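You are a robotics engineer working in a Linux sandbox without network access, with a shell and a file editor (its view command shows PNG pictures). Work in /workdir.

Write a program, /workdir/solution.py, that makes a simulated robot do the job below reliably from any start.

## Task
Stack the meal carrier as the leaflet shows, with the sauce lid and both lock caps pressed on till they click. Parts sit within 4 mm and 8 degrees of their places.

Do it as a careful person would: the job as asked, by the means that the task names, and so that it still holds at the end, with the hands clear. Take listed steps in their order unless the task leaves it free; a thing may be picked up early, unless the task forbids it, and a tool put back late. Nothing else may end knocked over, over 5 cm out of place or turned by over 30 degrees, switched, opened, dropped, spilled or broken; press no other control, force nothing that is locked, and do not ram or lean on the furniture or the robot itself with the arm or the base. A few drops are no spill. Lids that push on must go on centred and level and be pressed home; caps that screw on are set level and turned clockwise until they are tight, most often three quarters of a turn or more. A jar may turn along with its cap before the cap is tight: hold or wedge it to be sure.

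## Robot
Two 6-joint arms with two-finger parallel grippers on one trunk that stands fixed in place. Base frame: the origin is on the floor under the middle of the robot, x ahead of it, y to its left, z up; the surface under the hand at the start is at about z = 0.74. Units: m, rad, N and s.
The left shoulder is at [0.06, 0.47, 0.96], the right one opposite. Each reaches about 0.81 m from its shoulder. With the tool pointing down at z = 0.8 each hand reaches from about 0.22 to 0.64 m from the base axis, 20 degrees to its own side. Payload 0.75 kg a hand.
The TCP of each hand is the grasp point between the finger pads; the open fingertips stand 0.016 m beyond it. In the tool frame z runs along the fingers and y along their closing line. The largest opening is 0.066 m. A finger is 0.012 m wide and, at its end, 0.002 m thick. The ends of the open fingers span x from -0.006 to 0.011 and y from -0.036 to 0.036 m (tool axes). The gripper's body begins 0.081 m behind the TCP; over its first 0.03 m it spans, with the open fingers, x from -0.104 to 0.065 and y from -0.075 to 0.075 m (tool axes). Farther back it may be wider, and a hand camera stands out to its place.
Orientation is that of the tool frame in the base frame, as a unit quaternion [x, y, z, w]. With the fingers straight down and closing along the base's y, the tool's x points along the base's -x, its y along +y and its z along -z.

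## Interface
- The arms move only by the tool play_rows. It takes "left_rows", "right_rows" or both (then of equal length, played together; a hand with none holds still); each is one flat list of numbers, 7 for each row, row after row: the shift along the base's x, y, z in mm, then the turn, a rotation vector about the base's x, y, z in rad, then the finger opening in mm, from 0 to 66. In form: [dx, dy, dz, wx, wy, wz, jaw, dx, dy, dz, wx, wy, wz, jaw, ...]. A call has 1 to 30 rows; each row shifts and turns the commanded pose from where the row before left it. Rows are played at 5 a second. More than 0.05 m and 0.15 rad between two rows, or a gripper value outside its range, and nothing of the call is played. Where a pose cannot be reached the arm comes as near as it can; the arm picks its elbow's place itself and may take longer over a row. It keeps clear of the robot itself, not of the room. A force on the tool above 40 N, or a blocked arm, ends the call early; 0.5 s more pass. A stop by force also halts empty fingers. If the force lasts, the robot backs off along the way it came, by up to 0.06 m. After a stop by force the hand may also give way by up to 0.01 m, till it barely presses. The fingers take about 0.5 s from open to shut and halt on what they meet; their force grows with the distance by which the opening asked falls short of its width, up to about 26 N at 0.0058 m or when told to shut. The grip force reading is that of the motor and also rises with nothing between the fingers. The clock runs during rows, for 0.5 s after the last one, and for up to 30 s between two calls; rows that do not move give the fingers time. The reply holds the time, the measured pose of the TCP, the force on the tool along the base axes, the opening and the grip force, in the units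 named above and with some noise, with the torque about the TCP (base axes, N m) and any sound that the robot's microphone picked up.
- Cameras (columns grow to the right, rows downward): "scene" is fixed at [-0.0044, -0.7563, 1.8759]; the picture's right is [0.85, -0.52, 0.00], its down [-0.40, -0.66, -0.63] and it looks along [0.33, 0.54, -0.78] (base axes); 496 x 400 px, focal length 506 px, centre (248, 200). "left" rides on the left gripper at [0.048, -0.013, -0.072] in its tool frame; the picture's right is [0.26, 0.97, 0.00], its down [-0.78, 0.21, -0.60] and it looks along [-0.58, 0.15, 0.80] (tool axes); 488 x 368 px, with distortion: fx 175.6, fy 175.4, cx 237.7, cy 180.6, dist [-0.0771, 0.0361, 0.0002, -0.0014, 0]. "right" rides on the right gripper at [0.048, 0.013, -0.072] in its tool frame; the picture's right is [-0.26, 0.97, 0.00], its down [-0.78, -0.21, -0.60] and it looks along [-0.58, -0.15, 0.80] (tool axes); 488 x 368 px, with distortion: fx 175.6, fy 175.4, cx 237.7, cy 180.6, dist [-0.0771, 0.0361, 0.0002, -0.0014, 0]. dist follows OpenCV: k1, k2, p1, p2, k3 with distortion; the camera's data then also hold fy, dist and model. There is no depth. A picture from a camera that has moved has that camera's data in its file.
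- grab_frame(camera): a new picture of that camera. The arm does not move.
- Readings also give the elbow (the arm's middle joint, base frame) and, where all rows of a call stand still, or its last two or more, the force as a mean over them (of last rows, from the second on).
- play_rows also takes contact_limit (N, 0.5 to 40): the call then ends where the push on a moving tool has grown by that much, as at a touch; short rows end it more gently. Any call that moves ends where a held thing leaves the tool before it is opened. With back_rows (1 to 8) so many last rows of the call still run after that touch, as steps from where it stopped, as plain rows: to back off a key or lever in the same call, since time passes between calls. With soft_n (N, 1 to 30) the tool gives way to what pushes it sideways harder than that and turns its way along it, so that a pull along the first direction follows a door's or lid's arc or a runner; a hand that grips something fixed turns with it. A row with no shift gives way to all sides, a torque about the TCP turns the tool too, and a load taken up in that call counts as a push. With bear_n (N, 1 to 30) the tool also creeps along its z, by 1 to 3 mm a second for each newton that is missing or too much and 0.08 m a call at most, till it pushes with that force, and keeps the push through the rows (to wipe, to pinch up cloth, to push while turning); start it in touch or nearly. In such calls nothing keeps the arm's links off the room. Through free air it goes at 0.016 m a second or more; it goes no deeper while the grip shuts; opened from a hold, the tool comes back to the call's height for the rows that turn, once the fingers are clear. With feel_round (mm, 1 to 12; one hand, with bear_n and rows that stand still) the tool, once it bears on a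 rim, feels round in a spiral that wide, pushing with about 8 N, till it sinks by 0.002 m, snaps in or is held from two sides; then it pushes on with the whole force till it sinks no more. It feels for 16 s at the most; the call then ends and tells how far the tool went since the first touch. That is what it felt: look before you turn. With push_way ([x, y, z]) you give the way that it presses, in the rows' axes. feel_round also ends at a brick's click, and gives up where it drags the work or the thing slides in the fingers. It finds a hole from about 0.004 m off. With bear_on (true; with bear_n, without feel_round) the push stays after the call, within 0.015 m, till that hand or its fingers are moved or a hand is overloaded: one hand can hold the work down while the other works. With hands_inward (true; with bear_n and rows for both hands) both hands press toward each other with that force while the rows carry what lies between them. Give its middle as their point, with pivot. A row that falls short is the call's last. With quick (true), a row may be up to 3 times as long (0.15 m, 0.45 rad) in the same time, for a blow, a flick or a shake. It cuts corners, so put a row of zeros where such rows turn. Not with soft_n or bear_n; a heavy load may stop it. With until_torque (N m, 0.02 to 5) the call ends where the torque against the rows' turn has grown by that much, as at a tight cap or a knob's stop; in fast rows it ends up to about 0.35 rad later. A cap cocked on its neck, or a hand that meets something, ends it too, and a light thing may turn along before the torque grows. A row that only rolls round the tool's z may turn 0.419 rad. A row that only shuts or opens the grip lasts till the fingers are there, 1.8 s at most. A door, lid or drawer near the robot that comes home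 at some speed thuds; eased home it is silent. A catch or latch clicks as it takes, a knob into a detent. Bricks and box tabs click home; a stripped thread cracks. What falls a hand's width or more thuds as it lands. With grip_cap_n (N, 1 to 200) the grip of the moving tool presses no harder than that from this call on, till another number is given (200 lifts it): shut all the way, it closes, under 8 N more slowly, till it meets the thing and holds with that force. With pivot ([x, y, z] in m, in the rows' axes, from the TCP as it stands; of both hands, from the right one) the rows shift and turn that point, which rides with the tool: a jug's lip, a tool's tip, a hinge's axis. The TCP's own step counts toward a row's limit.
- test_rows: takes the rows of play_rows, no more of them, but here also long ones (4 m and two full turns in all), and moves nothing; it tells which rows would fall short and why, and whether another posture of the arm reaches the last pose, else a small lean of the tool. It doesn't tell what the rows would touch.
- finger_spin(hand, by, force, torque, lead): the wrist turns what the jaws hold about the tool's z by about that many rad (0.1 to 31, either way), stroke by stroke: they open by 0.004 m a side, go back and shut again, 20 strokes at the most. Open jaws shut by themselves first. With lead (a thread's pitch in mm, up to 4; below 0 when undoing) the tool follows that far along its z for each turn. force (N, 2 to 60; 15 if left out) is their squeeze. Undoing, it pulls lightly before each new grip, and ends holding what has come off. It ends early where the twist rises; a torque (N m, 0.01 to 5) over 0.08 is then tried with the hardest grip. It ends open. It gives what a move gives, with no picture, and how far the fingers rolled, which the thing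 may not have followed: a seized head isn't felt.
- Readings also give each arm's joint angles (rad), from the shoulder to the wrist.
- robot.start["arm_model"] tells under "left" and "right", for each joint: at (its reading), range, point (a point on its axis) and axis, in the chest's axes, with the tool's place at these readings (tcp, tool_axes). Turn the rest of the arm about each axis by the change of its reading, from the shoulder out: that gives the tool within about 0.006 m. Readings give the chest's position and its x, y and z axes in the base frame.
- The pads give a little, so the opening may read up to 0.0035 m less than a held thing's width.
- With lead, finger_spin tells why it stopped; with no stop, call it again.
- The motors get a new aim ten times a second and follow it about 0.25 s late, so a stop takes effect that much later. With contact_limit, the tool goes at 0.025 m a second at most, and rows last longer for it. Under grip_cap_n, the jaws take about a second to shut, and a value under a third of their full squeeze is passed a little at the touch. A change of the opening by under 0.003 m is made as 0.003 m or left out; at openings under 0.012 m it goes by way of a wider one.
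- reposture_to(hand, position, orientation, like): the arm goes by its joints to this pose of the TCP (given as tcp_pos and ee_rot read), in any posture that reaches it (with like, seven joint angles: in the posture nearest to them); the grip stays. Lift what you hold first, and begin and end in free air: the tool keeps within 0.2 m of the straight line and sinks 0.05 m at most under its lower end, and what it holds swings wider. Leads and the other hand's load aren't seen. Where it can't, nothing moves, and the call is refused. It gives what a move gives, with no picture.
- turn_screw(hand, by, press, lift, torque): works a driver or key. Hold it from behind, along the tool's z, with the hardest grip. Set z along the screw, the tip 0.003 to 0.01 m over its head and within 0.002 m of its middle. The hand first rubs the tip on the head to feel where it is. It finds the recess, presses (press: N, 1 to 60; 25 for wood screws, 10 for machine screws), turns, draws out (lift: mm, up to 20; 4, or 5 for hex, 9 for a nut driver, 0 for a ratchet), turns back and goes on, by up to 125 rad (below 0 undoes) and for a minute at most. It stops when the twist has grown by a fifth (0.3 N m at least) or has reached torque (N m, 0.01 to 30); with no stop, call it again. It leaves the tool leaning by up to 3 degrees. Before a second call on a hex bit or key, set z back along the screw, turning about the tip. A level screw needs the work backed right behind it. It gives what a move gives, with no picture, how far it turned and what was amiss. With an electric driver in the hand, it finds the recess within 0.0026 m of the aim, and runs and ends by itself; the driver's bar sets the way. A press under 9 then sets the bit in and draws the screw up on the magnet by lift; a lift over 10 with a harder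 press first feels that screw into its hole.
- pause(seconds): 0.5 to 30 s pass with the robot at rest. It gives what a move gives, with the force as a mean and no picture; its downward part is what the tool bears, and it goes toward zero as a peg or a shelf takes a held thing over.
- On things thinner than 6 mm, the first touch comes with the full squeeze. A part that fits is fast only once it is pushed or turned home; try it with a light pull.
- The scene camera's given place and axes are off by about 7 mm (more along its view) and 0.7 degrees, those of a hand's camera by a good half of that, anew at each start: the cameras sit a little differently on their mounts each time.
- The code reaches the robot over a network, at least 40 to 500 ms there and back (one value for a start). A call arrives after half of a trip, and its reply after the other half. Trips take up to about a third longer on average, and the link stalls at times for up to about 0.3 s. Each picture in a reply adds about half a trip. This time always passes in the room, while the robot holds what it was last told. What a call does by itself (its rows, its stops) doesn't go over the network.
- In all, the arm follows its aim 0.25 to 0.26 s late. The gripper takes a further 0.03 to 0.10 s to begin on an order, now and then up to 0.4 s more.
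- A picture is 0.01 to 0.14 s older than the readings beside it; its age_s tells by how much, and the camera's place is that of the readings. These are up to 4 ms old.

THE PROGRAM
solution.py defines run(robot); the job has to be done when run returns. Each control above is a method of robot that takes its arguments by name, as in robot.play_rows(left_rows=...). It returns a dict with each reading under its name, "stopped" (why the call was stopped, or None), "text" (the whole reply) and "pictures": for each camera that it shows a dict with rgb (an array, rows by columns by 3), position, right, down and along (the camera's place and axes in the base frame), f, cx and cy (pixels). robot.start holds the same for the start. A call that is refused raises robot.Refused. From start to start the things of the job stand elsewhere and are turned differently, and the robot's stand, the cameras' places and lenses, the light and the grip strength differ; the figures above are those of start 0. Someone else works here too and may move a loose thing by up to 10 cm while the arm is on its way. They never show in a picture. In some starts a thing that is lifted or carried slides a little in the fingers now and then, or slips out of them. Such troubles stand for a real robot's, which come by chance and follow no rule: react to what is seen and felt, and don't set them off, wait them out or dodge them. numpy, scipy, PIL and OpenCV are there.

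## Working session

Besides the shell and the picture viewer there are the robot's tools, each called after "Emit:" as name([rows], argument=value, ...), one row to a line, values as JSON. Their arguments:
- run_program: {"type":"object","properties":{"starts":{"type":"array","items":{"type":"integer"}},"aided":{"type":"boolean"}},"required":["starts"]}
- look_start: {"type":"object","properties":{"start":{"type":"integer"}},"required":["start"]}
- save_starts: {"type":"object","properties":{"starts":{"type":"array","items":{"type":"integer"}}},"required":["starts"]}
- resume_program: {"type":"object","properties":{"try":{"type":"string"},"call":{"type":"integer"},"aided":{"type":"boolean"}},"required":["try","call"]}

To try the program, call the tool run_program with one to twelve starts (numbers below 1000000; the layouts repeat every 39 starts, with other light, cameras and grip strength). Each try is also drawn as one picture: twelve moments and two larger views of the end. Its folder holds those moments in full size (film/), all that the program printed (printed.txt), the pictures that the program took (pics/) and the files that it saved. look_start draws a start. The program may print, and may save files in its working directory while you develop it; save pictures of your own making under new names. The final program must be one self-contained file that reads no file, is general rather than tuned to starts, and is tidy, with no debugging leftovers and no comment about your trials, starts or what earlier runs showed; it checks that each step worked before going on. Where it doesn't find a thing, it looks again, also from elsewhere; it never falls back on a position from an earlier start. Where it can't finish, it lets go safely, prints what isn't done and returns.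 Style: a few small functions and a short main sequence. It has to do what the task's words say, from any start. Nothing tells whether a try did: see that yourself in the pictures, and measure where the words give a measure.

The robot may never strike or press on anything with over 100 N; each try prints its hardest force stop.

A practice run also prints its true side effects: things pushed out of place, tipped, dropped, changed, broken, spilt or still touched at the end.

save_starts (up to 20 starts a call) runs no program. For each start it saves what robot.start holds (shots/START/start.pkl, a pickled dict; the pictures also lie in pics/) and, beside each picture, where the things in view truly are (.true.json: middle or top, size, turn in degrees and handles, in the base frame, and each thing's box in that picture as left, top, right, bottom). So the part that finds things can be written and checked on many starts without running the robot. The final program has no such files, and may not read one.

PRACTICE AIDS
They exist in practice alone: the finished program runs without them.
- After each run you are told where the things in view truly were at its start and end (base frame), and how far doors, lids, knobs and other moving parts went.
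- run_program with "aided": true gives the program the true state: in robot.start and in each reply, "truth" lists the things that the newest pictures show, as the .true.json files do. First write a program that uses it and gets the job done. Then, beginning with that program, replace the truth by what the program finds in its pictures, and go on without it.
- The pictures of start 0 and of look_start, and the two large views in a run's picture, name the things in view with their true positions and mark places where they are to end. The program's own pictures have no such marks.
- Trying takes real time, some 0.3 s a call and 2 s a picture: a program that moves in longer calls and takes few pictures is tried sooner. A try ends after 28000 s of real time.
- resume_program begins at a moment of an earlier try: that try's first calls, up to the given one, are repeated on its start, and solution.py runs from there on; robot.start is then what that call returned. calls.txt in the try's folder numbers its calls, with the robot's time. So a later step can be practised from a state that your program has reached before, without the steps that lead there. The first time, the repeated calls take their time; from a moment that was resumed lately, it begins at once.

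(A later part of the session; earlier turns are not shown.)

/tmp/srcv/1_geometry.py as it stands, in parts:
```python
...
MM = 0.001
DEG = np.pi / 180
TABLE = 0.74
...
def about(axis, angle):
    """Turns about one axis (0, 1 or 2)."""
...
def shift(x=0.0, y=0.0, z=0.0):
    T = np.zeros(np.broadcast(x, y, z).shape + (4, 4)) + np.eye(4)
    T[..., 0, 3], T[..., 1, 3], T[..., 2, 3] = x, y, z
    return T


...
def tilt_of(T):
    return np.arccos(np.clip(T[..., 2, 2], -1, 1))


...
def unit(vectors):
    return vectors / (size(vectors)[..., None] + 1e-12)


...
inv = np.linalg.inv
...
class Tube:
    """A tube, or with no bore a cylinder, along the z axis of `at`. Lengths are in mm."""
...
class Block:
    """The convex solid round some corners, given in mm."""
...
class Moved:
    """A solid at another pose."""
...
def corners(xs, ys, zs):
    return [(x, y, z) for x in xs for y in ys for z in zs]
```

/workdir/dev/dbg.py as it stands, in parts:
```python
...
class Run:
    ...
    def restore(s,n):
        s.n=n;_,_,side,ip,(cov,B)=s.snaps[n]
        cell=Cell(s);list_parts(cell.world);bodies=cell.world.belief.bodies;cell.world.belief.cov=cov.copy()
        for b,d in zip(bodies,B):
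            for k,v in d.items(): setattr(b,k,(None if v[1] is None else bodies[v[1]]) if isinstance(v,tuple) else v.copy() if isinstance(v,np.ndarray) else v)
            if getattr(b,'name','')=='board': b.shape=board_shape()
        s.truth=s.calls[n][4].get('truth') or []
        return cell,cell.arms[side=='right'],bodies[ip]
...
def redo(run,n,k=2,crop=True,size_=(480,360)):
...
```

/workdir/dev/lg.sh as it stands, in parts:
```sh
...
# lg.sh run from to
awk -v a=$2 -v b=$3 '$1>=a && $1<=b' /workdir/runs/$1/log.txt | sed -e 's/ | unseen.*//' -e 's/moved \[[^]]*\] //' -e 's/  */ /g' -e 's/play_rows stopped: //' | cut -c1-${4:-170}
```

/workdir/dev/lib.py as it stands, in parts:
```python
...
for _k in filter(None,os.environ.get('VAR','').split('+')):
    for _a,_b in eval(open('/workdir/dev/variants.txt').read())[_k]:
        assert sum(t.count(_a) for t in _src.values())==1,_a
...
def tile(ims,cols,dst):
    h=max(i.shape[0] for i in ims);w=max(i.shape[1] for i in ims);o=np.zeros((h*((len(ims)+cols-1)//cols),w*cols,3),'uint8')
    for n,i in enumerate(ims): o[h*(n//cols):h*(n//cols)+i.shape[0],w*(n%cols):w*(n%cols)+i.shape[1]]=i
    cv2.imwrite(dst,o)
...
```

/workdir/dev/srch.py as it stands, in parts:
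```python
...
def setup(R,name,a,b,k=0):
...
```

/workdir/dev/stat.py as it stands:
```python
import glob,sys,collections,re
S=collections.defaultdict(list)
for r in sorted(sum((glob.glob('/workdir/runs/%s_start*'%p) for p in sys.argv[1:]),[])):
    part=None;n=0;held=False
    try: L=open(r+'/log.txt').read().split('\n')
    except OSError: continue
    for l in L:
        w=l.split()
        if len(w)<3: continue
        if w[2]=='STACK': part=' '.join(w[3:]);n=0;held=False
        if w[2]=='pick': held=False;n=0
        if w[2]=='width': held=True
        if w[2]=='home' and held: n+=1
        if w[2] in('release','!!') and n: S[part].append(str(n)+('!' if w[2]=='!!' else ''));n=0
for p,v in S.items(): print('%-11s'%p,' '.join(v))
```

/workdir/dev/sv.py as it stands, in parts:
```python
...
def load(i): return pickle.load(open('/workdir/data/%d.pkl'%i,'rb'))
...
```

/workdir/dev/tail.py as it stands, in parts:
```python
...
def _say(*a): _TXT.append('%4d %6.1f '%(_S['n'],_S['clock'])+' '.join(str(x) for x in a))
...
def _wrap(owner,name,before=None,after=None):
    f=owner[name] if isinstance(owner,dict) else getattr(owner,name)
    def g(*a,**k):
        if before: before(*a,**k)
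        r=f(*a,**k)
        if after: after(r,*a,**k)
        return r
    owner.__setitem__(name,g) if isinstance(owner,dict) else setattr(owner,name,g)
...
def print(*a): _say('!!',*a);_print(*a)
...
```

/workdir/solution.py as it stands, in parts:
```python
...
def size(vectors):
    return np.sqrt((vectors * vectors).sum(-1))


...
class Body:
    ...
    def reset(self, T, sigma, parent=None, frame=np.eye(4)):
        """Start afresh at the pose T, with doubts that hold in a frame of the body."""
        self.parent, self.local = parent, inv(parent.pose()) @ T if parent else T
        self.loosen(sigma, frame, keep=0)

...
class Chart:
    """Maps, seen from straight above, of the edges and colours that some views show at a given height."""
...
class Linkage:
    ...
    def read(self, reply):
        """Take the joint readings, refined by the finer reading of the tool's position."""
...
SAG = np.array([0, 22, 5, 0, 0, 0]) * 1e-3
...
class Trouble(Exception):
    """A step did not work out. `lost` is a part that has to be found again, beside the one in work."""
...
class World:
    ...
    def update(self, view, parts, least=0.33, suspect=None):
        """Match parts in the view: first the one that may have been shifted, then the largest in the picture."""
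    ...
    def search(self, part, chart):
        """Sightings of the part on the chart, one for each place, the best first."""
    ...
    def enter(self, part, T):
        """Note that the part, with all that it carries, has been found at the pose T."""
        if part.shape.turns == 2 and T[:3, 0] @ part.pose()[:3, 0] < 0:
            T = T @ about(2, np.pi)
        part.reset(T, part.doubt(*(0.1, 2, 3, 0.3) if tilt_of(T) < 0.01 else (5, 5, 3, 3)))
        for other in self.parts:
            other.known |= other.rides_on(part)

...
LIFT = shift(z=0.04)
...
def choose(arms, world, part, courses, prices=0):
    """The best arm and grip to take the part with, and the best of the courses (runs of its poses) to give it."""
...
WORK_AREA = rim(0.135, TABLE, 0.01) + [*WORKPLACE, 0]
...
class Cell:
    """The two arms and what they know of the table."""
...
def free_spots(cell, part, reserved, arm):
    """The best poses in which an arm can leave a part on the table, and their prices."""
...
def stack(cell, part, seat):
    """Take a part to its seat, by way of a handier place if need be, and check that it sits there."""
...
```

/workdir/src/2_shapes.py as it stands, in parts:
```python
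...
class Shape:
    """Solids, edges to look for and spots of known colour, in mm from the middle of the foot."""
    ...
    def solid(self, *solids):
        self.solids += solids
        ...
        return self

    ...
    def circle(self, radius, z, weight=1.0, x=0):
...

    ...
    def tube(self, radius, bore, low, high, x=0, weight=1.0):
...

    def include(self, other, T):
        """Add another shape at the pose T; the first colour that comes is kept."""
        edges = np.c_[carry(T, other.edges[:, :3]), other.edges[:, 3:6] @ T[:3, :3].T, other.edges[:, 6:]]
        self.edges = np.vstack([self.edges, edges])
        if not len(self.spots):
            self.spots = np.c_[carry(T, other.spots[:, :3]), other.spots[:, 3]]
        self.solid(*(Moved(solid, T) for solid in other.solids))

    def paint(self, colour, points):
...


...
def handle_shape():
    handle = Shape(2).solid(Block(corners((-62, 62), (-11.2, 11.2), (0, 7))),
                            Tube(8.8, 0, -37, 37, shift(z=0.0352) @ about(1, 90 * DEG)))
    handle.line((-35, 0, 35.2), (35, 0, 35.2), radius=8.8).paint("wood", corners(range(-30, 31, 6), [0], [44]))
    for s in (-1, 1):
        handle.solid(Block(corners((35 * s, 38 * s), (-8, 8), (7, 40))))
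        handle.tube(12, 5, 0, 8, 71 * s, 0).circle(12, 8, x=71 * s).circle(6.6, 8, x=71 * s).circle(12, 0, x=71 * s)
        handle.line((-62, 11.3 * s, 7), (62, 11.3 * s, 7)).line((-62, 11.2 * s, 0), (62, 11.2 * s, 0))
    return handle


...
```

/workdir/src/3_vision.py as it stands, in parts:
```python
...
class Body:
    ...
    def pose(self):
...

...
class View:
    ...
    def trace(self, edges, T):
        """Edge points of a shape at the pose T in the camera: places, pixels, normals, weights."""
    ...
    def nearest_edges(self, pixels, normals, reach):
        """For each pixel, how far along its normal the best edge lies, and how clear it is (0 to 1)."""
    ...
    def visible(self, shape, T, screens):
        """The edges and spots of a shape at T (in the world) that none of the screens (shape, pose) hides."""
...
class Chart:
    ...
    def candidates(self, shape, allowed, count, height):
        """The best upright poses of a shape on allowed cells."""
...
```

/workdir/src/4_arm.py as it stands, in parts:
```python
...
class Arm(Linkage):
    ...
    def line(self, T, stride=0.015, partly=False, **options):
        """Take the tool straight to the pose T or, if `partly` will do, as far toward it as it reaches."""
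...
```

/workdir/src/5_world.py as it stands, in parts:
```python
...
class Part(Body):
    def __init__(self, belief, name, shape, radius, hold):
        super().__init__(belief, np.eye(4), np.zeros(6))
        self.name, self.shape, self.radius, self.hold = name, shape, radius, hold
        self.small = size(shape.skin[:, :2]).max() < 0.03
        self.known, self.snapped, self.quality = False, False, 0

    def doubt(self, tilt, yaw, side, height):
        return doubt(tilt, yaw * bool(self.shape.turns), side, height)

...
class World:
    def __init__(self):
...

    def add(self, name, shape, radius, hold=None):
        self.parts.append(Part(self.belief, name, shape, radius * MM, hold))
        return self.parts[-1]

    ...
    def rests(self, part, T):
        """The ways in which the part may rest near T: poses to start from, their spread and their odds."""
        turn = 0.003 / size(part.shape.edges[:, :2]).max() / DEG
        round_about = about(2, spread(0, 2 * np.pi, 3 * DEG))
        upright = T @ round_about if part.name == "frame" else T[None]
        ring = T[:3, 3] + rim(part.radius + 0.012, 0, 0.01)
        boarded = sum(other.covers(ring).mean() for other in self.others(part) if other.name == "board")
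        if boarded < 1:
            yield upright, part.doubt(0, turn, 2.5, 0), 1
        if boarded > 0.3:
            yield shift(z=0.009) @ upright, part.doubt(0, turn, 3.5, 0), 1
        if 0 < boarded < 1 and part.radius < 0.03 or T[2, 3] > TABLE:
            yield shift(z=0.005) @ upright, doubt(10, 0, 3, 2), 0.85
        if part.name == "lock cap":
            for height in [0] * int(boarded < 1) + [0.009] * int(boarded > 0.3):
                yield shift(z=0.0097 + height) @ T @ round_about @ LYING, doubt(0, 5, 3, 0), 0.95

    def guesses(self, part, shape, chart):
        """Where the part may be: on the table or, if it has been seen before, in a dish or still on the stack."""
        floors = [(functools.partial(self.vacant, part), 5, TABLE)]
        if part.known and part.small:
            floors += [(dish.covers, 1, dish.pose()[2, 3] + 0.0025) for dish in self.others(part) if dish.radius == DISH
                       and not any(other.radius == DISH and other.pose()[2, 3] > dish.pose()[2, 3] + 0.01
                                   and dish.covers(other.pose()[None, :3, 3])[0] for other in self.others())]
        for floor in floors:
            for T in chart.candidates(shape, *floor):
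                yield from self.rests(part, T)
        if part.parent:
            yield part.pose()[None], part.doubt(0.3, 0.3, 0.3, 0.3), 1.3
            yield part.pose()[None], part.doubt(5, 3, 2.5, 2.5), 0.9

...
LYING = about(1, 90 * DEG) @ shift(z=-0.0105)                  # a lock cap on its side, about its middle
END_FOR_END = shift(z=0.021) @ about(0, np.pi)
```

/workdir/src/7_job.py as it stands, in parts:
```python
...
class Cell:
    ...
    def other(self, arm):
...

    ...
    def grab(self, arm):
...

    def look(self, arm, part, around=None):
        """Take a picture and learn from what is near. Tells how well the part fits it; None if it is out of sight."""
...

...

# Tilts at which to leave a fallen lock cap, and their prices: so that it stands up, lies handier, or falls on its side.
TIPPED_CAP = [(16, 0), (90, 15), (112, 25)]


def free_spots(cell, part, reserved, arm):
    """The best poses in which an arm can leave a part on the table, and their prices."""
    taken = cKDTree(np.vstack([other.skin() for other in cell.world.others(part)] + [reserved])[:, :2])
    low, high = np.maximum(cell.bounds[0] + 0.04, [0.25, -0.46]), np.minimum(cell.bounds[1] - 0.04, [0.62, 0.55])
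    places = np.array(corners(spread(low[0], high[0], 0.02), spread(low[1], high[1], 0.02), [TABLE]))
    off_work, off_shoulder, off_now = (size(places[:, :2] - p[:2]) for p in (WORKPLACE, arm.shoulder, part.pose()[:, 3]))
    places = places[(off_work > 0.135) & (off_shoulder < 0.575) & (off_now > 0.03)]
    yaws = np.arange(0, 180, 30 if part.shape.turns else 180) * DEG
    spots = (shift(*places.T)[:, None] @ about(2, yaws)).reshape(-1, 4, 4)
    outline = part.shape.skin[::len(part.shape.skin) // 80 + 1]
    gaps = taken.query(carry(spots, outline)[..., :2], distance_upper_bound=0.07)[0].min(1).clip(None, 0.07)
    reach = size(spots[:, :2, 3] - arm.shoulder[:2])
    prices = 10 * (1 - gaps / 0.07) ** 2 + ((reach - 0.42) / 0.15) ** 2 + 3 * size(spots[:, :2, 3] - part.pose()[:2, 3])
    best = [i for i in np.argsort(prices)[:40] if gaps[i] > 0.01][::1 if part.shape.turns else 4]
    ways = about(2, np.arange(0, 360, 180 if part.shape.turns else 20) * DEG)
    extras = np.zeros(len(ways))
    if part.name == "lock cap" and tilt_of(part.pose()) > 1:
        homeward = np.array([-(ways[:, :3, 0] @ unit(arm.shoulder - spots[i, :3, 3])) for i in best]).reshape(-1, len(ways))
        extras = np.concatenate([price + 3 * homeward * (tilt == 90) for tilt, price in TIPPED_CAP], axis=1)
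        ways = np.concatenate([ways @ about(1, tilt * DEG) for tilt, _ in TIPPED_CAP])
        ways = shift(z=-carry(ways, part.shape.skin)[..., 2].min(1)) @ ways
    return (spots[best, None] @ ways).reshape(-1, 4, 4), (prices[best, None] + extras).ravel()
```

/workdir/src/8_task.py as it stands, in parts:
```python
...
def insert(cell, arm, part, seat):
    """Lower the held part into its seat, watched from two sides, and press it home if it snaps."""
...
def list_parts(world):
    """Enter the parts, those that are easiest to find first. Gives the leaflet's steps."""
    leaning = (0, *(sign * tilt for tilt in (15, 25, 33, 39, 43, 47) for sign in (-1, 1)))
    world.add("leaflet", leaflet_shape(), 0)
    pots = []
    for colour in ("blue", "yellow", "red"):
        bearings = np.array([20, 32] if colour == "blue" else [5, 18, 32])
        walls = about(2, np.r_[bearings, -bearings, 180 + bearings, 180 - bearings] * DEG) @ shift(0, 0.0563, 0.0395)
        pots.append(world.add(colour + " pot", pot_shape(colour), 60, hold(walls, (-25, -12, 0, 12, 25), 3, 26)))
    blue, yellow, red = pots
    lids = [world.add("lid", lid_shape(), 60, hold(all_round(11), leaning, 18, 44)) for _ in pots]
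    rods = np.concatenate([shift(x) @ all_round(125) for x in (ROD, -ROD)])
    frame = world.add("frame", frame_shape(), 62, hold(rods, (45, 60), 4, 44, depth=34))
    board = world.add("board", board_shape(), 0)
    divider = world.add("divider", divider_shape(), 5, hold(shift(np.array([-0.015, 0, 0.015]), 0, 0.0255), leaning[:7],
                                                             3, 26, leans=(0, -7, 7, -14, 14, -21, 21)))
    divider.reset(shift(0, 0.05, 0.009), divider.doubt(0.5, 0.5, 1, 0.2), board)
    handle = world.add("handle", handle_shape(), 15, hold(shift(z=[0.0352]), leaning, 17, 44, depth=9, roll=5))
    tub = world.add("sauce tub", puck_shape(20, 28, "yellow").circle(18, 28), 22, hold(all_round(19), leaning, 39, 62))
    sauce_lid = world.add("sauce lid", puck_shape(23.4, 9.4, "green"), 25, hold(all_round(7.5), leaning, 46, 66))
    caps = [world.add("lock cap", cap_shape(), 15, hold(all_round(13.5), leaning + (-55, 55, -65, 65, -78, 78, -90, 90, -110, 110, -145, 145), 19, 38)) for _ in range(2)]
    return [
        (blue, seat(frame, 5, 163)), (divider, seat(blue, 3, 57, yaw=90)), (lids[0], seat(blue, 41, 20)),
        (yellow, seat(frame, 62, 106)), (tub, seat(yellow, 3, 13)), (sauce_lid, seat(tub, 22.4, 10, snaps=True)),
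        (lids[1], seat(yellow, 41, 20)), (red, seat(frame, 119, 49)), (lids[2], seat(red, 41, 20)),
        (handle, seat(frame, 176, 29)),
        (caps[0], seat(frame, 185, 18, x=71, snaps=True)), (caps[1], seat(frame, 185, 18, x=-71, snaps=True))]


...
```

```bash
cd /workdir; for r in runs/029_*; do echo "$r snaps $(grep -c snap $r/log.txt)"; grep -B3 -A4 "slipped out" $r/log.txt | cut -c1-170 | sed -e 's/moved \[[^]]*\] //' -e 's/  */ /g' -e 's/play_rows stopped: //'; done; python dev/stat.py 029
```

```text
runs/029_start26 snaps 3
 169 313.8 home [0.3 0.2 -1.5] [0.1 -0.2 -0.1]
 170 315.8 width 17.5
 171 317.4 * stopped in row 6 (right hand): the held thing left the tool; the commanded pose is now the measured one heard: None 
 171 317.4 !! lid: it slipped out of the fingers
 173 320.7 find lid
 177 326.8 search lid 0.65 [289 -151 740] t0
 177 326.8 STACK lid
 177 326.8 pick lid right tilt 0
runs/029_start28 snaps 1
 210 375.9 home [0.8 -0.6 -0.7] [0.0 -0.3 -0.3]
 211 377.9 width 2.0
 212 379.4 * stopped in row 6 (left hand): the held thing left the tool; the commanded pose is now the measured one heard: None 
 212 379.4 !! yellow pot: it slipped out of the fingers
 214 382.6 find yellow pot
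 218 390.3 search yellow pot 0.52 [541 183 740] t0
 218 390.3 STACK yellow pot
 218 390.3 pick yellow pot left tilt 0
--
 462 771.8 look l q0.53 w112 handle err[-8.1 4.0 -0.3] y-0.5 t1/0 true[630 373] foot775 | unseen frame err[-4.4 1.7 0.1] y0.6 t0/0 true[327 2] f
 464 776.4 look r unseen handle err[-8.0 3.8 -0.5] y0.4 t1/0 true[631 373] foot777 | q0.53 frame err[-4.5 1.5 0.1] y0.6 t0/0 true[327 2] foot740
 465 780.3 * stopped in row 10 (left hand): the held thing left the tool; the commanded pose is now the measured one heard: None 
 465 780.3 !! handle: it slipped out of the fingers
 467 783.4 find handle
 472 795.9 search handle
 490 839.1 search handle 0.17 [238 -400 740] t0 0.16 [239 -497 740] t0
 495 854.2 search handle
runs/029_start29 snaps 3
runs/029_start30 snaps 3
runs/029_start32 snaps 3
runs/029_start33 snaps 3
runs/029_start34 snaps 3
 439 764.7 home [-1.0 -0.4 1.4] [-0.4 0.5 -0.3]
 440 766.2 width 17.5
 441 768.2 * stopped in row 6 (right hand): the held thing left the tool; the commanded pose is now the measured one heard: None 
 441 768.2 !! lid: it slipped out of the fingers
 443 771.7 find lid
 447 783.6 search lid 0.68 [457 -245 740] t0
 447 783.6 STACK lid
 447 783.6 pick lid right tilt 15
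--
 488 856.7 look l q0.49 w31 handle err[1.0 4.1 -3.4] y-1.5 t0/1 true[602 369] foot779 | unseen frame err[2.9 0.4 0.3] y-0.0 t0/0 true[313 -1] foo
 490 862.1 look r unseen handle err[0.9 4.1 -2.4] y-1.5 t1/1 true[603 369] foot781 | q0.48 frame err[2.8 0.3 0.3] y-0.0 t0/0 true[313 -1] foot740
 491 865.1 * stopped in row 8 (left hand): the held thing left the tool; the commanded pose is now the measured one heard: None 
 491 865.1 !! handle: it slipped out of the fingers
 493 868.6 find handle
 498 882.0 search handle 0.56 [531 144 740] t0
 502 894.5 search handle 0.46 [532 145 740] t0
 502 894.5 STACK handle
runs/029_start37 snaps 3
 210 356.6 look l q0.76 w83 yellow pot err[-0.6 -4.3 0.7] y-0.8 t1/1 true[585 201] foot771 | unseen frame err[-2.4 -3.7 -0.1] y-0.2 t0/0 true[320 1
 212 361.3 look r unseen yellow pot err[-0.6 -4.2 0.5] y-0.8 t0/1 true[586 200] foot774 | q0.64 frame err[-2.4 -3.9 -0.1] y-0.1 t0/0 true[320 10]
 213 364.4 * stopped in row 6 (left hand): the held thing left the tool; the commanded pose is now the measured one heard: thud 
 213 364.4 !! yellow pot: it slipped out of the fingers
 215 367.6 find yellow pot
 220 378.1 search yellow pot 0.53 [527 112 740] t0
 224 388.2 search yellow pot 0.58 [526 113 740] t0
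 224 388.2 STACK yellow pot
--
 461 753.4 home [0.8 -0.0 -1.0] [-0.2 -0.6 0.0]
 462 754.8 width 16.5
 463 756.7 * stopped in row 6 (left hand): the held thing left the tool; the commanded pose is now the measured one heard: None 
 463 756.7 !! handle: it slipped out of the fingers
 465 759.9 find handle
 469 766.7 search handle 0.43 [332 318 740] t0 0.18 [228 221 740] t0
 469 766.7 STACK handle
 469 766.7 pick handle left tilt 15
runs/029_start38 snaps 3
blue pot    1 1 1 1 1 4 1 2 1
divider     1 1 1 1 1 1 1 1 1
lid         1 1 1 1 1 1 1 1 1 1 1 1 1 1 1 1 2 1 1 1 1 1 1 1 2! 1 1 1
yellow pot  1 2 2 1 1 1 1 1 1
sauce tub   1 1 1 1 1 1 2 1 1
sauce lid   5 1 1 1 1 1 1 2 1
red pot     1 1 1 1 1 1 3 1 1
handle      1 1 1 1 1 1 1 2
lock cap    1 1 1 1 2 1 1 1 1 1 1 1 1 1 1 1
```

```bash
cd /workdir; for r in 28 38; do grep -B7 -A7 -E "sit right|frame is not" runs/029_start$r/log.txt | cut -c1-200 | sed -e 's/moved \[[^]]*\] //' -e 's/  */ /g' -e 's/play_rows stopped: //'; echo; done; tail -4 runs/029_start32/log.txt
```

```text
 117 225.7 look l q0.47 w160 blue pot err[-5.2 2.2 2.1] y0.3 t0/2 true[326 5] foot877
 118 225.7 look r q0.44 w257 blue pot err[-4.7 3.1 0.4] y0.7 t1/2 true[326 5] foot877
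 120 234.6 press 2 [-1.1 0.1 -1.3] [-0.2 0.1 0.3]
 121 236.5 press 0 [-1.1 0.1 -1.3] [-0.2 0.1 0.3]
 121 236.5 release
 124 239.6 look l q0.62 w177 blue pot err[-7.9 3.6 0.7] y1.0 t0/0 true[328 2] foot745
 125 239.6 look r q0.61 w219 blue pot err[-5.1 1.1 1.2] y-0.5 t0/0 true[328 2] foot745
 125 239.6 !! blue pot: it does not seem to sit right
 125 239.6 find blue pot
 130 248.0 search blue pot 0.62 [321 5 746] t1
 130 248.0 STACK blue pot
 130 248.0 STACK divider
 130 248.0 pick divider right tilt 15
 133 260.3 look r q0.66 w60 divider err[-3.0 1.7 -0.3] y0.3 t0/0 true[573 -357] foot749 | unseen blue pot err[-7.5 3.8 0.9] y0.7 t0/0 true[328 2] foot745
 135 263.0 look r q0.64 w61 divider err[-2.9 1.5 -0.3] y0.2 t0/0 true[573 -357] foot749 | unseen blue pot err[-7.5 3.8 0.9] y0.7 t0/0 true[328 2] foot745

 184 359.9 look l q0.51 w147 lid err[1.5 -1.4 0.1] y0.0 t4/4 true[312 -6] foot785 | q0.57 blue pot err[1.1 -0.5 0.5] y-0.3 t0/0 true[311 -8] foot745
 186 363.3 look r q0.67 w118 lid err[1.5 -1.2 0.5] y0.0 t0/1 true[309 -5] foot807 | q0.18 blue pot err[-1.9 0.4 0.5] y-2.2 t0/0 true[314 -9] foot745
 187 363.3 look l q0.50 w149 lid err[1.1 -0.9 0.5] y0.0 t0/1 true[309 -5] foot807 | q0.42 blue pot err[-0.7 -0.5 0.5] y-1.5 t0/0 true[314 -9] foot745
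 196 375.7 home [-0.3 1.0 -0.5] [0.7 -0.4 0.1]
 198 379.8 press 2 [-5.0 -0.3 -6.8] [-0.6 0.5 0.3]
 199 379.8 look r q0.55 w116 lid err[1.4 -0.7 -0.1] y0.0 t6/8 true[317 -8] foot782 | q0.23 blue pot err[-3.7 2.5 0.5] y-6.5 t0/0 true[317 -12] foot745
 200 379.8 look l q0.50 w143 lid err[1.2 -0.8 0.4] y0.0 t7/8 true[317 -8] foot782 | q0.23 blue pot err[-3.7 2.5 0.5] y-6.5 t0/0 true[317 -12] foot745
 200 379.8 !! lid: the frame is not where it was
 203 388.5 look r q0.58 w117 lid err[0.7 -1.8 0.3] y0.0 t1/1 true[285 -263] foot778 | unseen blue pot err[-4.7 3.5 0.5] y-7.5 t0/0 true[318 -13] foot745
 205 394.5 press 1 [-1.5 -1.0 -1.4] [-0.0 0.2 0.0]
 205 394.5 release
 208 398.1 look r q0.69 w173 lid err[1.0 -2.1 0.0] y0.0 t0/0 true[277 -262] foot740 | unseen blue pot err[-4.8 3.5 0.5] y-7.5 t0/0 true[318 -13] foot745
 208 398.1 find frame
 213 408.9 search frame 0.50 [318 -13 740] t0
 213 408.9 STACK lid

 497  868.8   release
 500  872.2   look r q0.54 w46 moved [-0.6 0.4 -0.1] lock cap err[1.2 -5.2 0.6] y0.0 t0/0 true[249 2] foot925 | q0.38 frame err[1.4 -6.3 -0.4] y-0.6 t0/0 true[320 -2] foot740
 501  872.2   look l q0.32 w43 moved [-0.1 0.1 -0.0] lock cap err[1.1 -5.1 0.6] y0.0 t0/0 true[249 2] foot925 | q0.28 frame err[1.3 -6.2 -0.4] y-0.6 t0/0 true[320 -2] foot740
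 503  880.7 end cpu 188
```

```bash
cd /workdir; cat > /tmp/e.py <<'EOF'
import sys
sys.path.insert(0,'/workdir/dev'); from ed import sub
sub(2,'''        self.solid(*(Moved(solid, T) for solid in other.solids))
''','''        return self.solid(*(Moved(solid, T) for solid in other.solids))
''')
sub(2,'''.paint("wood", corners(range(-30, 31, 6), [0], [44]))''','''.paint("wood", corners(range(-30, 31, 10), (-5, 5), [42.6]))''')
sub(5,'''    def __init__(self, belief, name, shape, radius, hold):
        super().__init__(belief, np.eye(4), np.zeros(6))
        self.name, self.shape, self.radius, self.hold = name, shape, radius, hold
''','''    def __init__(self, belief, name, shape, radius, holds):
        super().__init__(belief, np.eye(4), np.zeros(6))
        self.name, self.shape, self.radius, self.holds = name, shape, radius, holds
''')
sub(5,'''    def doubt(self, tilt, yaw, side, height):
''','''    @property
    def fallen(self):
        return tilt_of(self.pose()) > 1

    @property
    def hold(self):
        """How to take the part as it stands or lies now; None if it is not to be moved."""
        return self.holds[-1 if self.fallen else 0] if self.holds else None

    def doubt(self, tilt, yaw, side, height):
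''')
sub(5,'''    def add(self, name, shape, radius, hold=None):
        self.parts.append(Part(self.belief, name, shape, radius * MM, hold))''','''    def add(self, name, shape, radius, *holds):
        self.parts.append(Part(self.belief, name, shape, radius * MM, holds))''')
sub(5,'''        if 0 < boarded < 1 and part.radius < 0.03 or T[2, 3] > TABLE:''','''        if 0 < boarded < 1 and part.radius < 0.03 or T[2, 3] > TABLE and part.small:''')
sub(5,'''        if part.parent:
            yield part.pose()[None], part.doubt(0.3''','''        if part.known and part.name == "handle":
            for T in chart.candidates(Shape(1).include(shape, TOPPLED), *floors[0]):
                yield from self.rests(part, T @ TOPPLED)
        if part.parent:
            yield part.pose()[None], part.doubt(0.3''')
sub(5,'''END_FOR_END = shift(z=0.021) @ about(0, np.pi)''','''END_FOR_END = shift(z=0.021) @ about(0, np.pi)
TOPPLED = shift(0, 0.02, 0.0124) @ about(0, 96 * DEG)          # the handle on its side''')
sub(7,'''# Tilts at which to leave a fallen lock cap, and their prices: so that it stands up, lies handier, or falls on its side.
TIPPED_CAP = [(16, 0), (90, 15), (112, 25)]
''','''# Tilts at which to leave a fallen part, and their prices: so that it stands up, lies handier, or falls on its side.
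TIPPED = {"lock cap": [(16, 0), (90, 15), (112, 25)], "handle": [(27, 0), (-27, 0), (96, 15), (-96, 15)]}
''')
sub(7,'''    if part.name == "lock cap" and tilt_of(part.pose()) > 1:
        homeward = np.array([-(ways[:, :3, 0] @ unit(arm.shoulder - spots[i, :3, 3])) for i in best]).reshape(-1, len(ways))
        extras = np.concatenate([price + 3 * homeward * (tilt == 90) for tilt, price in TIPPED_CAP], axis=1)
        ways = np.concatenate([ways @ about(1, tilt * DEG) for tilt, _ in TIPPED_CAP])
''','''    if part.fallen and part.name in TIPPED:
        homeward = unit(arm.shoulder - spots[best, :3, 3]) @ ways[:, :3, 1].T
        extras = np.concatenate([price + 3 * homeward * (tilt == 90) for tilt, price in TIPPED[part.name]], axis=1)
        ways = np.concatenate([ways @ about(0, tilt * DEG) for tilt, _ in TIPPED[part.name]])
''')
sub(8,'''    handle = world.add("handle", handle_shape(), 15, hold(shift(z=[0.0352]), leaning, 17, 44, depth=9, roll=5))
''','''    bar = shift(z=0.0352) @ about(0, np.array([0, 80, -80]) * DEG)
    handle = world.add("handle", handle_shape(), 15, hold(bar[:1], leaning, 17, 44, depth=9, roll=5),
                       hold(bar[1:], leaning, 17, 28, depth=5))
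''')
EOF
python /tmp/e.py; python dev/srch.py 028_start23 handle 471 475; cp v/dbg.png v/a.png; python dev/srch.py 028_start23 handle 466 470;  python dev/srch.py 028_start23 handle 481 499; python dev/srch.py 029_start28 handle 473 490; python dev/srch.py 029_start34 handle 494 498; python dev/srch.py 029_start37 handle 466 469
```

```text
last [0.3695 0.1909 0.74  ] None [([0.386, 0.206, 0.75], 96, -17.0)]
6.1 s
0.34 x1.00 [377. 177. 752.] tilt 96 [ 0.26  0.96 -0.1 ]
0.32 x1.00 [376. 178. 752.] tilt 96 [ 0.27  0.96 -0.1 ]
0.30 x1.00 [385. 175. 752.] tilt 96 [ 0.26  0.96 -0.1 ]
0.30 x1.00 [375. 178. 752.] tilt 96 [ 0.27  0.96 -0.1 ]
0.29 x1.00 [375. 189. 740.] tilt 0 [0. 0. 1.]
0.28 x1.00 [376. 188. 740.] tilt 0 [0. 0. 1.]
last [0.3695 0.1909 0.74  ] None [([0.386, 0.206, 0.75], 96, -17.0)]
6.2 s
0.52 x1.00 [383. 185. 752.] tilt 96 [ 0.29  0.95 -0.1 ]
0.42 x1.00 [377. 187. 752.] tilt 96 [ 0.29  0.95 -0.1 ]
0.38 x1.00 [400. 181. 752.] tilt 96 [ 0.28  0.95 -0.1 ]
0.37 x1.00 [404. 179. 752.] tilt 96 [ 0.28  0.95 -0.1 ]
0.32 x1.00 [363. 192. 752.] tilt 96 [ 0.3   0.95 -0.1 ]
0.23 x1.00 [382. 181. 752.] tilt 96 [ 0.22  0.97 -0.1 ]
last [0.3695 0.1909 0.74  ] None [([0.386, 0.206, 0.75], 96, -17.0)]
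9.1 s
0.42 x1.00 [381. 185. 752.] tilt 96 [ 0.29  0.95 -0.1 ]
0.22 x1.00 [ 240. -504.  740.] tilt 0 [0. 0. 1.]
0.21 x1.00 [ 240. -505.  740.] tilt 0 [0. 0. 1.]
0.19 x1.00 [ 241. -507.  740.] tilt 0 [0. 0. 1.]
0.17 x1.00 [242. 355. 740.] tilt 0 [0. 0. 1.]
0.16 x1.00 [ 259. -520.  752.] tilt 96 [-0.99  0.   -0.1 ]
last [0.6234 0.3766 0.74  ] None [([0.572, 0.29, 0.75], 96, -151.0)]
7.7 s
0.26 x1.00 [588. 275. 752.] tilt 96 [-0.45  0.89 -0.1 ]
0.24 x1.00 [574. 269. 752.] tilt 96 [-0.43  0.9  -0.1 ]
0.17 x1.00 [ 239. -497.  740.] tilt 0 [0. 0. 1.]
0.17 x1.00 [ 238. -400.  740.] tilt 0 [0. 0. 1.]
0.09 x1.00 [232. 159. 740.] tilt 0 [0. 0. 1.]
0.08 x1.00 [ 440. -332.  761.] tilt 96 [-0.99  0.03 -0.1 ]
last [0.6041 0.3732 0.74  ] None [([0.527, 0.143, 0.762], 0, -67.0)]
3.4 s
0.09 x1.00 [704. 509. 740.] tilt 0 [0. 0. 1.]
0.09 x1.00 [705. 509. 740.] tilt 0 [0. 0. 1.]
0.08 x1.00 [705. 510. 740.] tilt 0 [0. 0. 1.]
0.07 x1.00 [617. 436. 740.] tilt 0 [0. 0. 1.]
0.07 x1.00 [615. 437. 740.] tilt 0 [0. 0. 1.]
0.06 x1.00 [632. 431. 740.] tilt 0 [0. 0. 1.]
last [0.333  0.3251 0.7399] None [([0.327, 0.323, 0.762], 0, -149.0)]
5.3 s
0.44 x1.00 [332. 319. 740.] tilt 0 [0. 0. 1.]
0.43 x1.00 [331. 318. 740.] tilt 0 [0. 0. 1.]
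0.43 x1.00 [331. 319. 740.] tilt 0 [0. 0. 1.]
0.29 x1.00 [308. 304. 740.] tilt 0 [0. 0. 1.]
0.28 x1.00 [310. 306. 740.] tilt 0 [0. 0. 1.]
0.28 x1.00 [339. 324. 740.] tilt 0 [0. 0. 1.]
```

View /workdir/v/a.png

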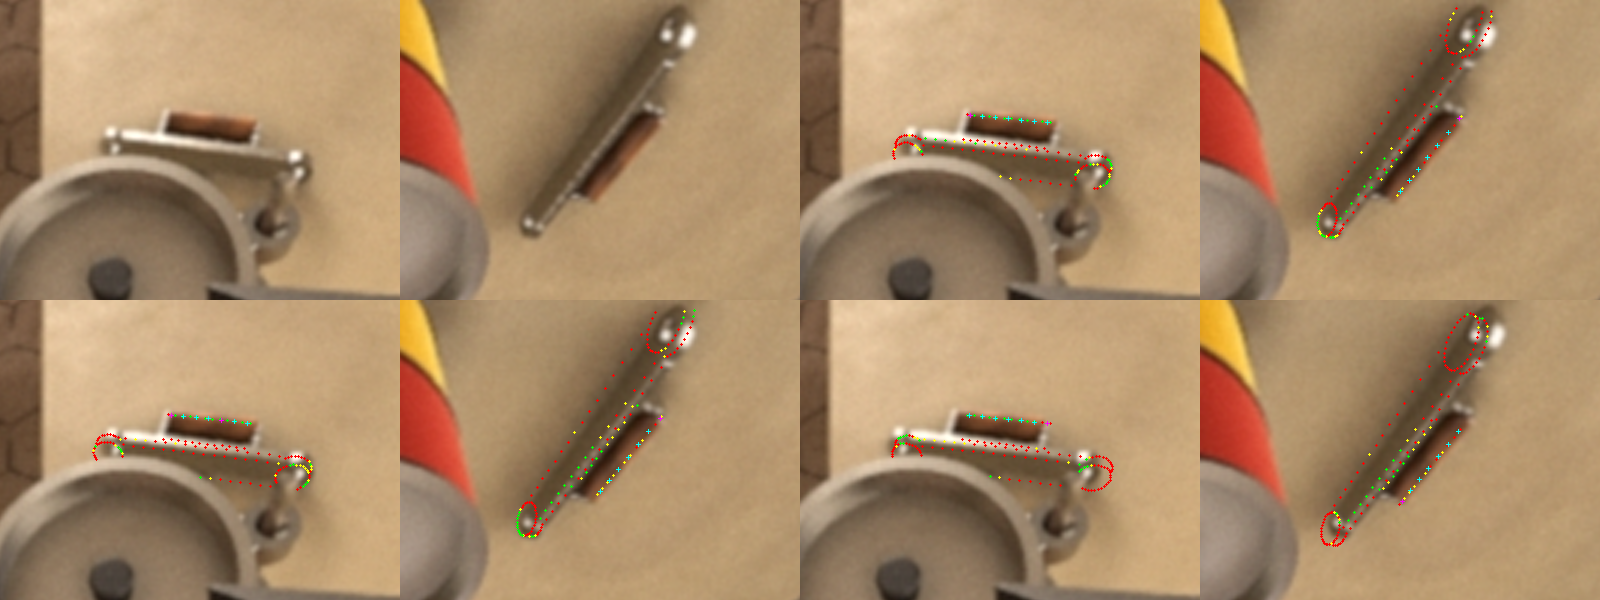

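```bash
cd /workdir; cat > /tmp/e.py <<'EOF'
import sys
sys.path.insert(0,'/workdir/dev'); from ed import sub
sub(2,'''    handle = Shape(2).solid(Block(corners((-62, 62), (-11.2, 11.2), (0, 7))),
                            Tube(8.8, 0, -37, 37, shift(z=0.0352) @ about(1, 90 * DEG)))
    handle.line((-35, 0, 35.2), (35, 0, 35.2), radius=8.8).paint("wood", corners(range(-30, 31, 10), (-5, 5), [42.6]))
''','''    bar = Shape().tube(8.8, 0, -35, 35).circle(8.8, -35).circle(8.8, 35)
    handle = Shape(2).include(bar, shift(z=0.0352) @ about(1, 90 * DEG))
    handle.solid(Block(corners((-62, 62), (-11.2, 11.2), (0, 7))))
    handle.paint("wood", corners(range(-30, 31, 10), (-5, 5), [42.6]))
''')
EOF
python /tmp/e.py; grep -E "look . q.*handle err" runs/029_start30/log.txt | cut -c1-60 | head -20;  python - <<'EOF'
import sys;sys.path.insert(0,'/workdir/dev')
from dbg import *
ims=[]
for r in ['029_start30','029_start29']:
    R=Run(r);ns=[n for n in R.snaps if R.snaps[n][3]==14][:40]
    ns=[n for n in R.snaps if getattr(R.restore(n)[2],'name','')=='handle' ] if 0 else [int(l.split()[0]) for l in open(R.dir+'/log.txt') if ' look ' in l and '] handle err' in l]
    for n in ns[-11:-2][:6]: ims.append(redo(R,n,k=3,size_=(520,330))[1])
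tile(ims,3,'/workdir/v/dbg.png')
EOF
```

```text
  40   99.5   look l q0.57 w117 moved [0.5 1.4 0.0] handle e
  42  102.7   look l q0.59 w81 moved [0.1 -0.0 0.0] handle e
  44  105.6   look l q0.63 w66 moved [0.1 -0.1 0.1] handle e
  48  111.2   look l q0.60 w32 moved [0.0 -0.3 0.3] handle e
  50  118.0   look l q0.70 w32 moved [0.0 0.3 -0.6] handle e
  55  127.5   look l q0.62 w115 moved [0.2 -1.7 -0.0] handle
 420  820.0   look l q0.01 w160 moved [0.0 0.0 0.0] handle e
 431  857.3   look l q0.46 w159 moved [-1.1 1.2 0.1] handle 
 433  860.8   look l q0.52 w167 moved [-0.2 0.1 0.0] handle 
 435  863.8   look l q0.57 w156 moved [-0.2 0.3 0.0] handle 
 438  868.2   look l q0.58 w99 moved [-0.3 0.7 0.2] handle e
 443  879.0   look l q0.64 w97 moved [0.2 -0.8 0.3] handle e
 444  879.0   look r q0.53 w154 moved [-0.6 -0.1 0.4] handle
 447  883.3   look l q0.63 w98 moved [0.3 -0.1 -0.2] handle 
 448  883.3   look r q0.49 w149 moved [-0.5 -0.0 0.4] handle
 454  893.8   look l q0.64 w92 moved [0.9 0.9 -1.1] handle e
 455  893.8   look r q0.48 w131 moved [-0.7 0.1 0.6] handle 
 459  901.6   look l q0.60 w149 moved [0.1 -0.4 0.0] handle 
 460  901.6   look r q0.49 w140 moved [-0.0 0.0 0.1] handle 
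29_start30 435 handle 0.5356981109103346 (array([1.7, 3.6, 0. ]), 0, 0)
29_start30 438 handle 0.5182522671160237 (array([1.6, 3. , 0.5]), 0, 0)
29_start30 440 handle 0.4308745597969257 (array([ 1.8,  4. , -0.4]), 1, 0)
29_start30 443 handle 0.6024876336764635 (array([2.5, 1. , 0.7]), 1, 0)
29_start30 444 handle 0.5115784883700112 (array([1.6, 1. , 1.1]), 0, 0)
29_start30 447 handle 0.6101424767229019 (array([1.7, 0.5, 0.8]), 1, 0)
29_start29 412 handle 0.4536305124271449 (array([ 0.3, -5.8,  0. ]), 0, 0)
29_start29 416 handle 0.46847964386832036 (array([ 0.2, -7.7,  0.2]), 1, 0)
29_start29 418 handle 0.5218937373880885 (array([ 0.2, -7.1, -0.3]), 0, 0)
29_start29 421 handle 0.5242955518391623 (array([ 1.1, -4.9, -0.1]), 0, 1)
29_start29 422 handle 0.5678627673995378 (array([ 0.7, -4.6, -0.4]), 0, 1)
29_start29 425 handle 0.5692297321725321 (array([ 0.9, -4.7, -0.5]), 1, 1)
```

View /workdir/v/dbg.png

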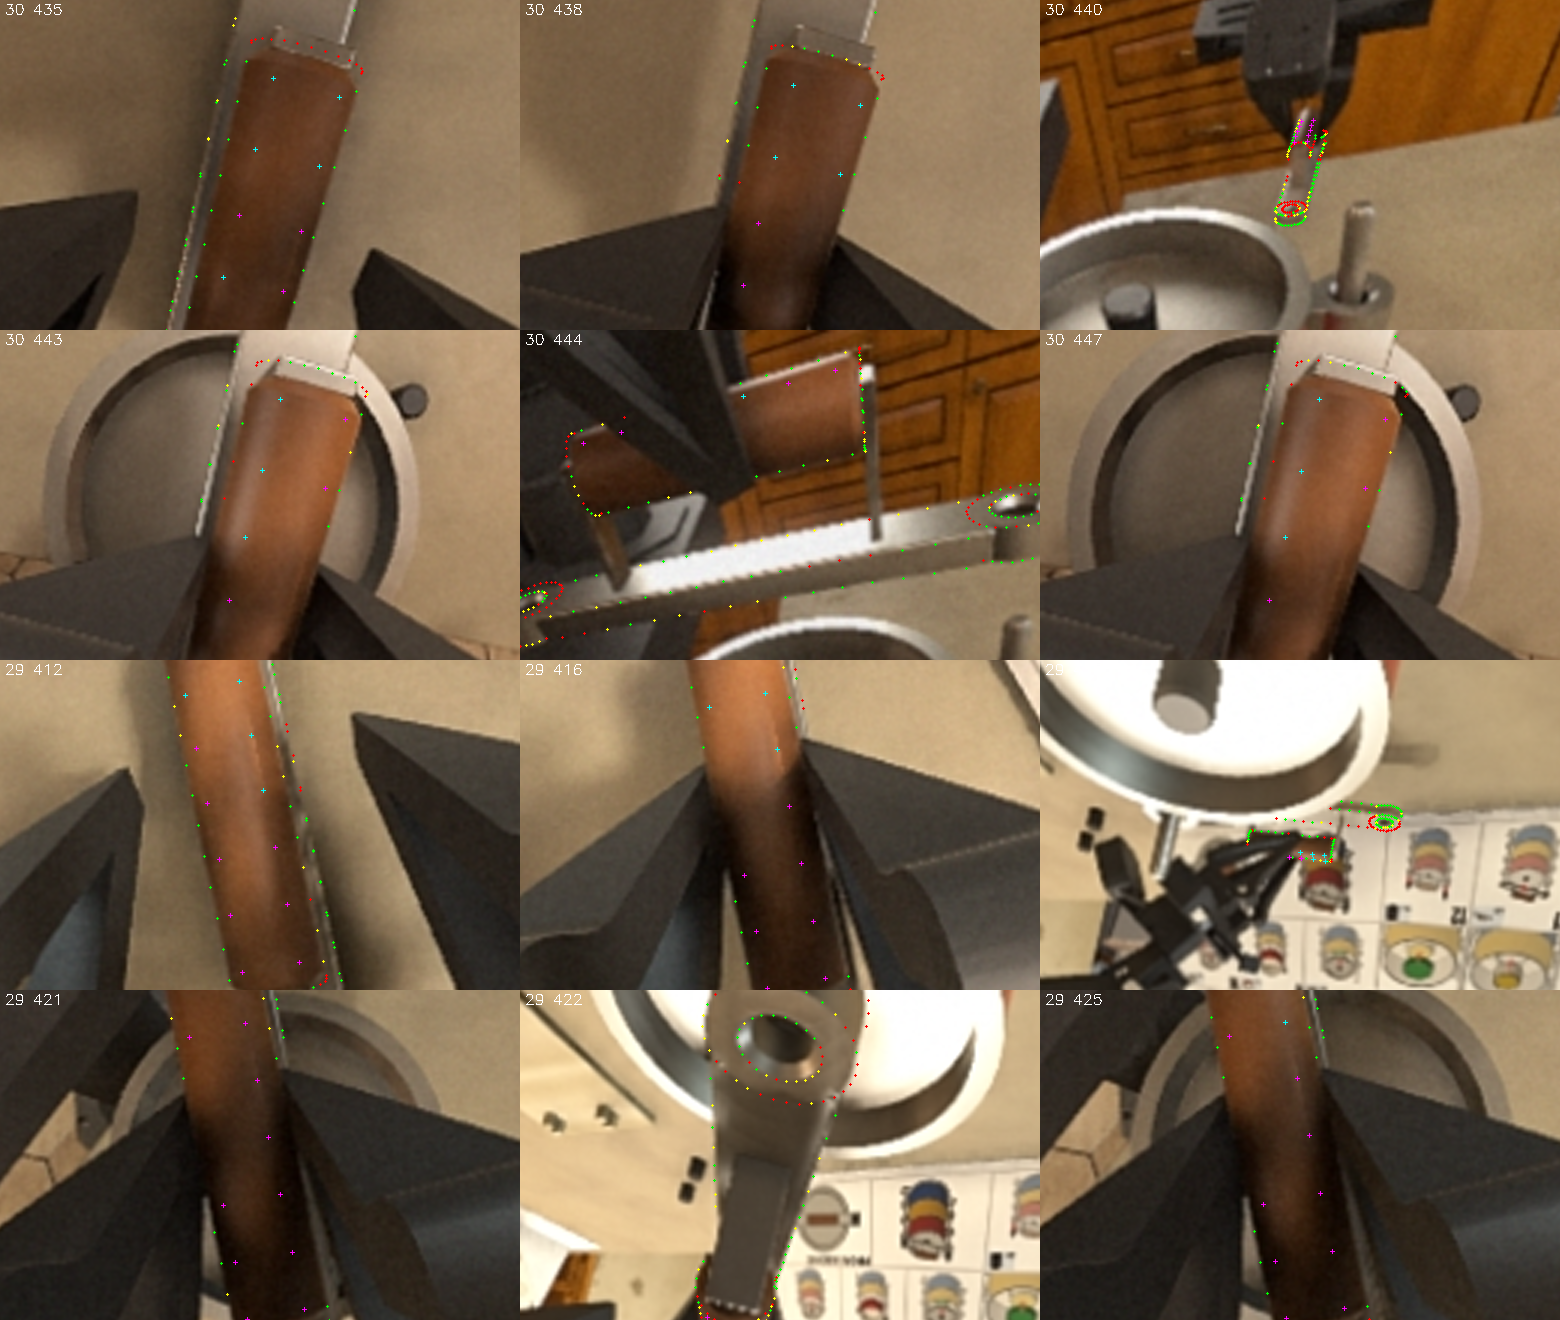

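```bash
cd /workdir; cat > /tmp/t.py <<'EOF'
import sys;sys.path.insert(0,'/workdir/dev')
from dbg import *
import lib
res={}
for r in ['029_start30','029_start29','029_start33','029_start26']:
    R=Run(r);ns=[int(l.split()[0]) for l in open(R.dir+'/log.txt') if ' look ' in l and '] handle err' in l]
    for n in ns[-9:]:
        cell,arm,part=R.restore(n);view=cell.grab(arm);cell.grab=lambda a:view;cell.look(arm,part);T=part.pose()
        for x in (31.5,32,32.5,33,33.5,34,34.5):
          for s in (-1,1):
            sh=Shape().include(Shape().circle(8.8,x*s).tube(8.8,0,-x,x,weight=0),shift(z=0.0352)@about(1,90*DEG))
            e,_=view.visible(sh,T,[(sh,T)]+view.screens)
            if len(e)<5: continue
            _,px,nr,w=view.trace(e,inv(view.pose)@T);off,cl=view.nearest_edges(px,nr,1.5)
            res.setdefault(x,[]).append((cl/(1+(off/.83)**2)**2).mean())
for x,v in res.items(): print(x,len(v),np.mean(v).round(3))
EOF
python /tmp/t.py
```

```text
31.5 71 0.175
32 71 0.169
32.5 71 0.203
33 71 0.254
33.5 71 0.242
34 71 0.234
34.5 71 0.273
```

```bash
cd /workdir; cat > /tmp/e.py <<'EOF'
import sys
sys.path.insert(0,'/workdir/dev'); from ed import sub
sub(2,'''    bar = Shape().tube(8.8, 0, -35, 35).circle(8.8, -35).circle(8.8, 35)
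    handle = Shape(2).include(bar, shift(z=0.0352) @ about(1, 90 * DEG))
''','''    handle = Shape(2).include(Shape().tube(8.8, 0, -35, 35), shift(z=0.0352) @ about(1, 90 * DEG))
''')
EOF
python /tmp/e.py; cat > dev/resume_tail.py <<'EOF'


# ---- practice: take up the state of an earlier try
import glob
def _case(robot):
    for name in _CASES:
        L=pickle.load(open('/workdir/runs/%s/log.pkl'%name,'rb'))
        for e in L:
            if e[0]=='call' and 'left_tcp_pos' in e[4] and abs(e[4]['clock']-robot.start['clock'])<3 and size(np.array(e[4]['left_tcp_pos'])-robot.start['left_tcp_pos'])+size(np.array(e[4]['right_tcp_pos'])-robot.start['right_tcp_pos'])<.002: return name,e[1],L
def _restore(cell):
    name,n,L=_case(cell.robot);_,m,side,ip,(cov,B)=[e for e in L if e[0]=='snap' and e[1]<=n][-1]
    bodies=cell.world.belief.bodies;cell.world.belief.cov=cov.copy()
    for b,d in zip(bodies,B):
        for k,v in d.items(): setattr(b,k,(None if v[1] is None else bodies[v[1]]) if isinstance(v,tuple) else v.copy() if isinstance(v,np.ndarray) else v)
    for arm in cell.arms:
        arm.read(cell.robot.start);arm.sag,arm.aim=SAG.copy(),arm.q-SAG
        if arm.held and 'left the tool' in str(cell.robot.start.get('stopped')):
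            T=arm.held.pose();arm.held.reset(shift(z=TABLE-T[2,3])@T,doubt(5,5,10,10));arm.held=None
    cell.bounds=np.array([.23,-.55]),np.array([.7,.46])
    _say('resumed',name,n,m);steps=_S['steps']
    del steps[:[p for p,_ in steps].index(bodies[ip])]
    del steps[_STEPS:]
    _S['first']=True
Cell.survey=_restore
_wrap(globals(),'list_parts',after=lambda r,w:_S.update(steps=r))
def _first(*a):
    if _S.pop('first',0): raise Trouble('resumed')
_wrap(globals(),'stack',_first)
EOF
cat > dev/resume.sh <<'EOF'
#!/bin/sh
# resume.sh "'028_start23','029_start28'" nsteps
cd /workdir; cat src/[0-9]_*.py dev/tail.py dev/resume_tail.py $3 > solution.py; echo "_CASES=[$1];_STEPS=${2:-1}" >> solution.py; python -c "import solution"
EOF
chmod +x dev/resume.sh; dev/resume.sh "'028_start23','029_start28','028_start22'" 1
python - <<'EOF'
import sys;sys.path.insert(0,'/workdir/dev')
from srch import *
for r,a,b in (('028_start23',466,470),('029_start28',473,490)):
    R=Run(r);cell,part,views=setup(R,'handle',a,b);last=part.pose()[:2,3]
    s=cell.world.search(part,Chart(views));print(s[0][:2]);cell.world.enter(part,s[0].pose)
    cell.bounds=np.array([.23,-.55]),np.array([.7,.46]);t0=time.time()
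    spots, prices = map(np.concatenate, zip(*(free_spots(cell, part, WORK_AREA, arm) for arm in cell.arms)))
    plan=choose(cell.arms, cell.world, part, np.stack([LIFT @ spots, spots], axis=1), prices[:, None])
    print(len(spots),time.time()-t0,plan and (plan.arm.side,tilt_of(-part.pose()@plan.grip)/DEG,spots[plan.course][:3,3],tilt_of(spots[plan.course])/DEG,tilt_of(-spots[plan.course]@plan.grip)/DEG))
EOF
```

```text
(np.float64(0.5201397491225711), array([[-0.957 ,  0.0303,  0.2886,  0.3827],
       [ 0.2901,  0.1   ,  0.9517,  0.1854],
       [ 0.    ,  0.9945, -0.1045,  0.7524],
       [ 0.    ,  0.    ,  0.    ,  1.    ]]))
640 1.3538594245910645 ('left', np.float64(16.000000000000064), array([0.3867, 0.2244, 0.7454]), np.float64(26.999999999999996), np.float64(53.0))
(np.float64(0.27028974273175366), array([[-0.8913, -0.0474, -0.4509,  0.5851],
       [-0.4534,  0.0932,  0.8864,  0.2731],
       [ 0.    ,  0.9945, -0.1045,  0.7524],
       [ 0.    ,  0.    ,  0.    ,  1.    ]]))
640 1.558988094329834 ('left', np.float64(16.000000000000064), array([0.4839, 0.3027, 0.7454]), np.float64(26.999999999999996), np.float64(53.0))
```

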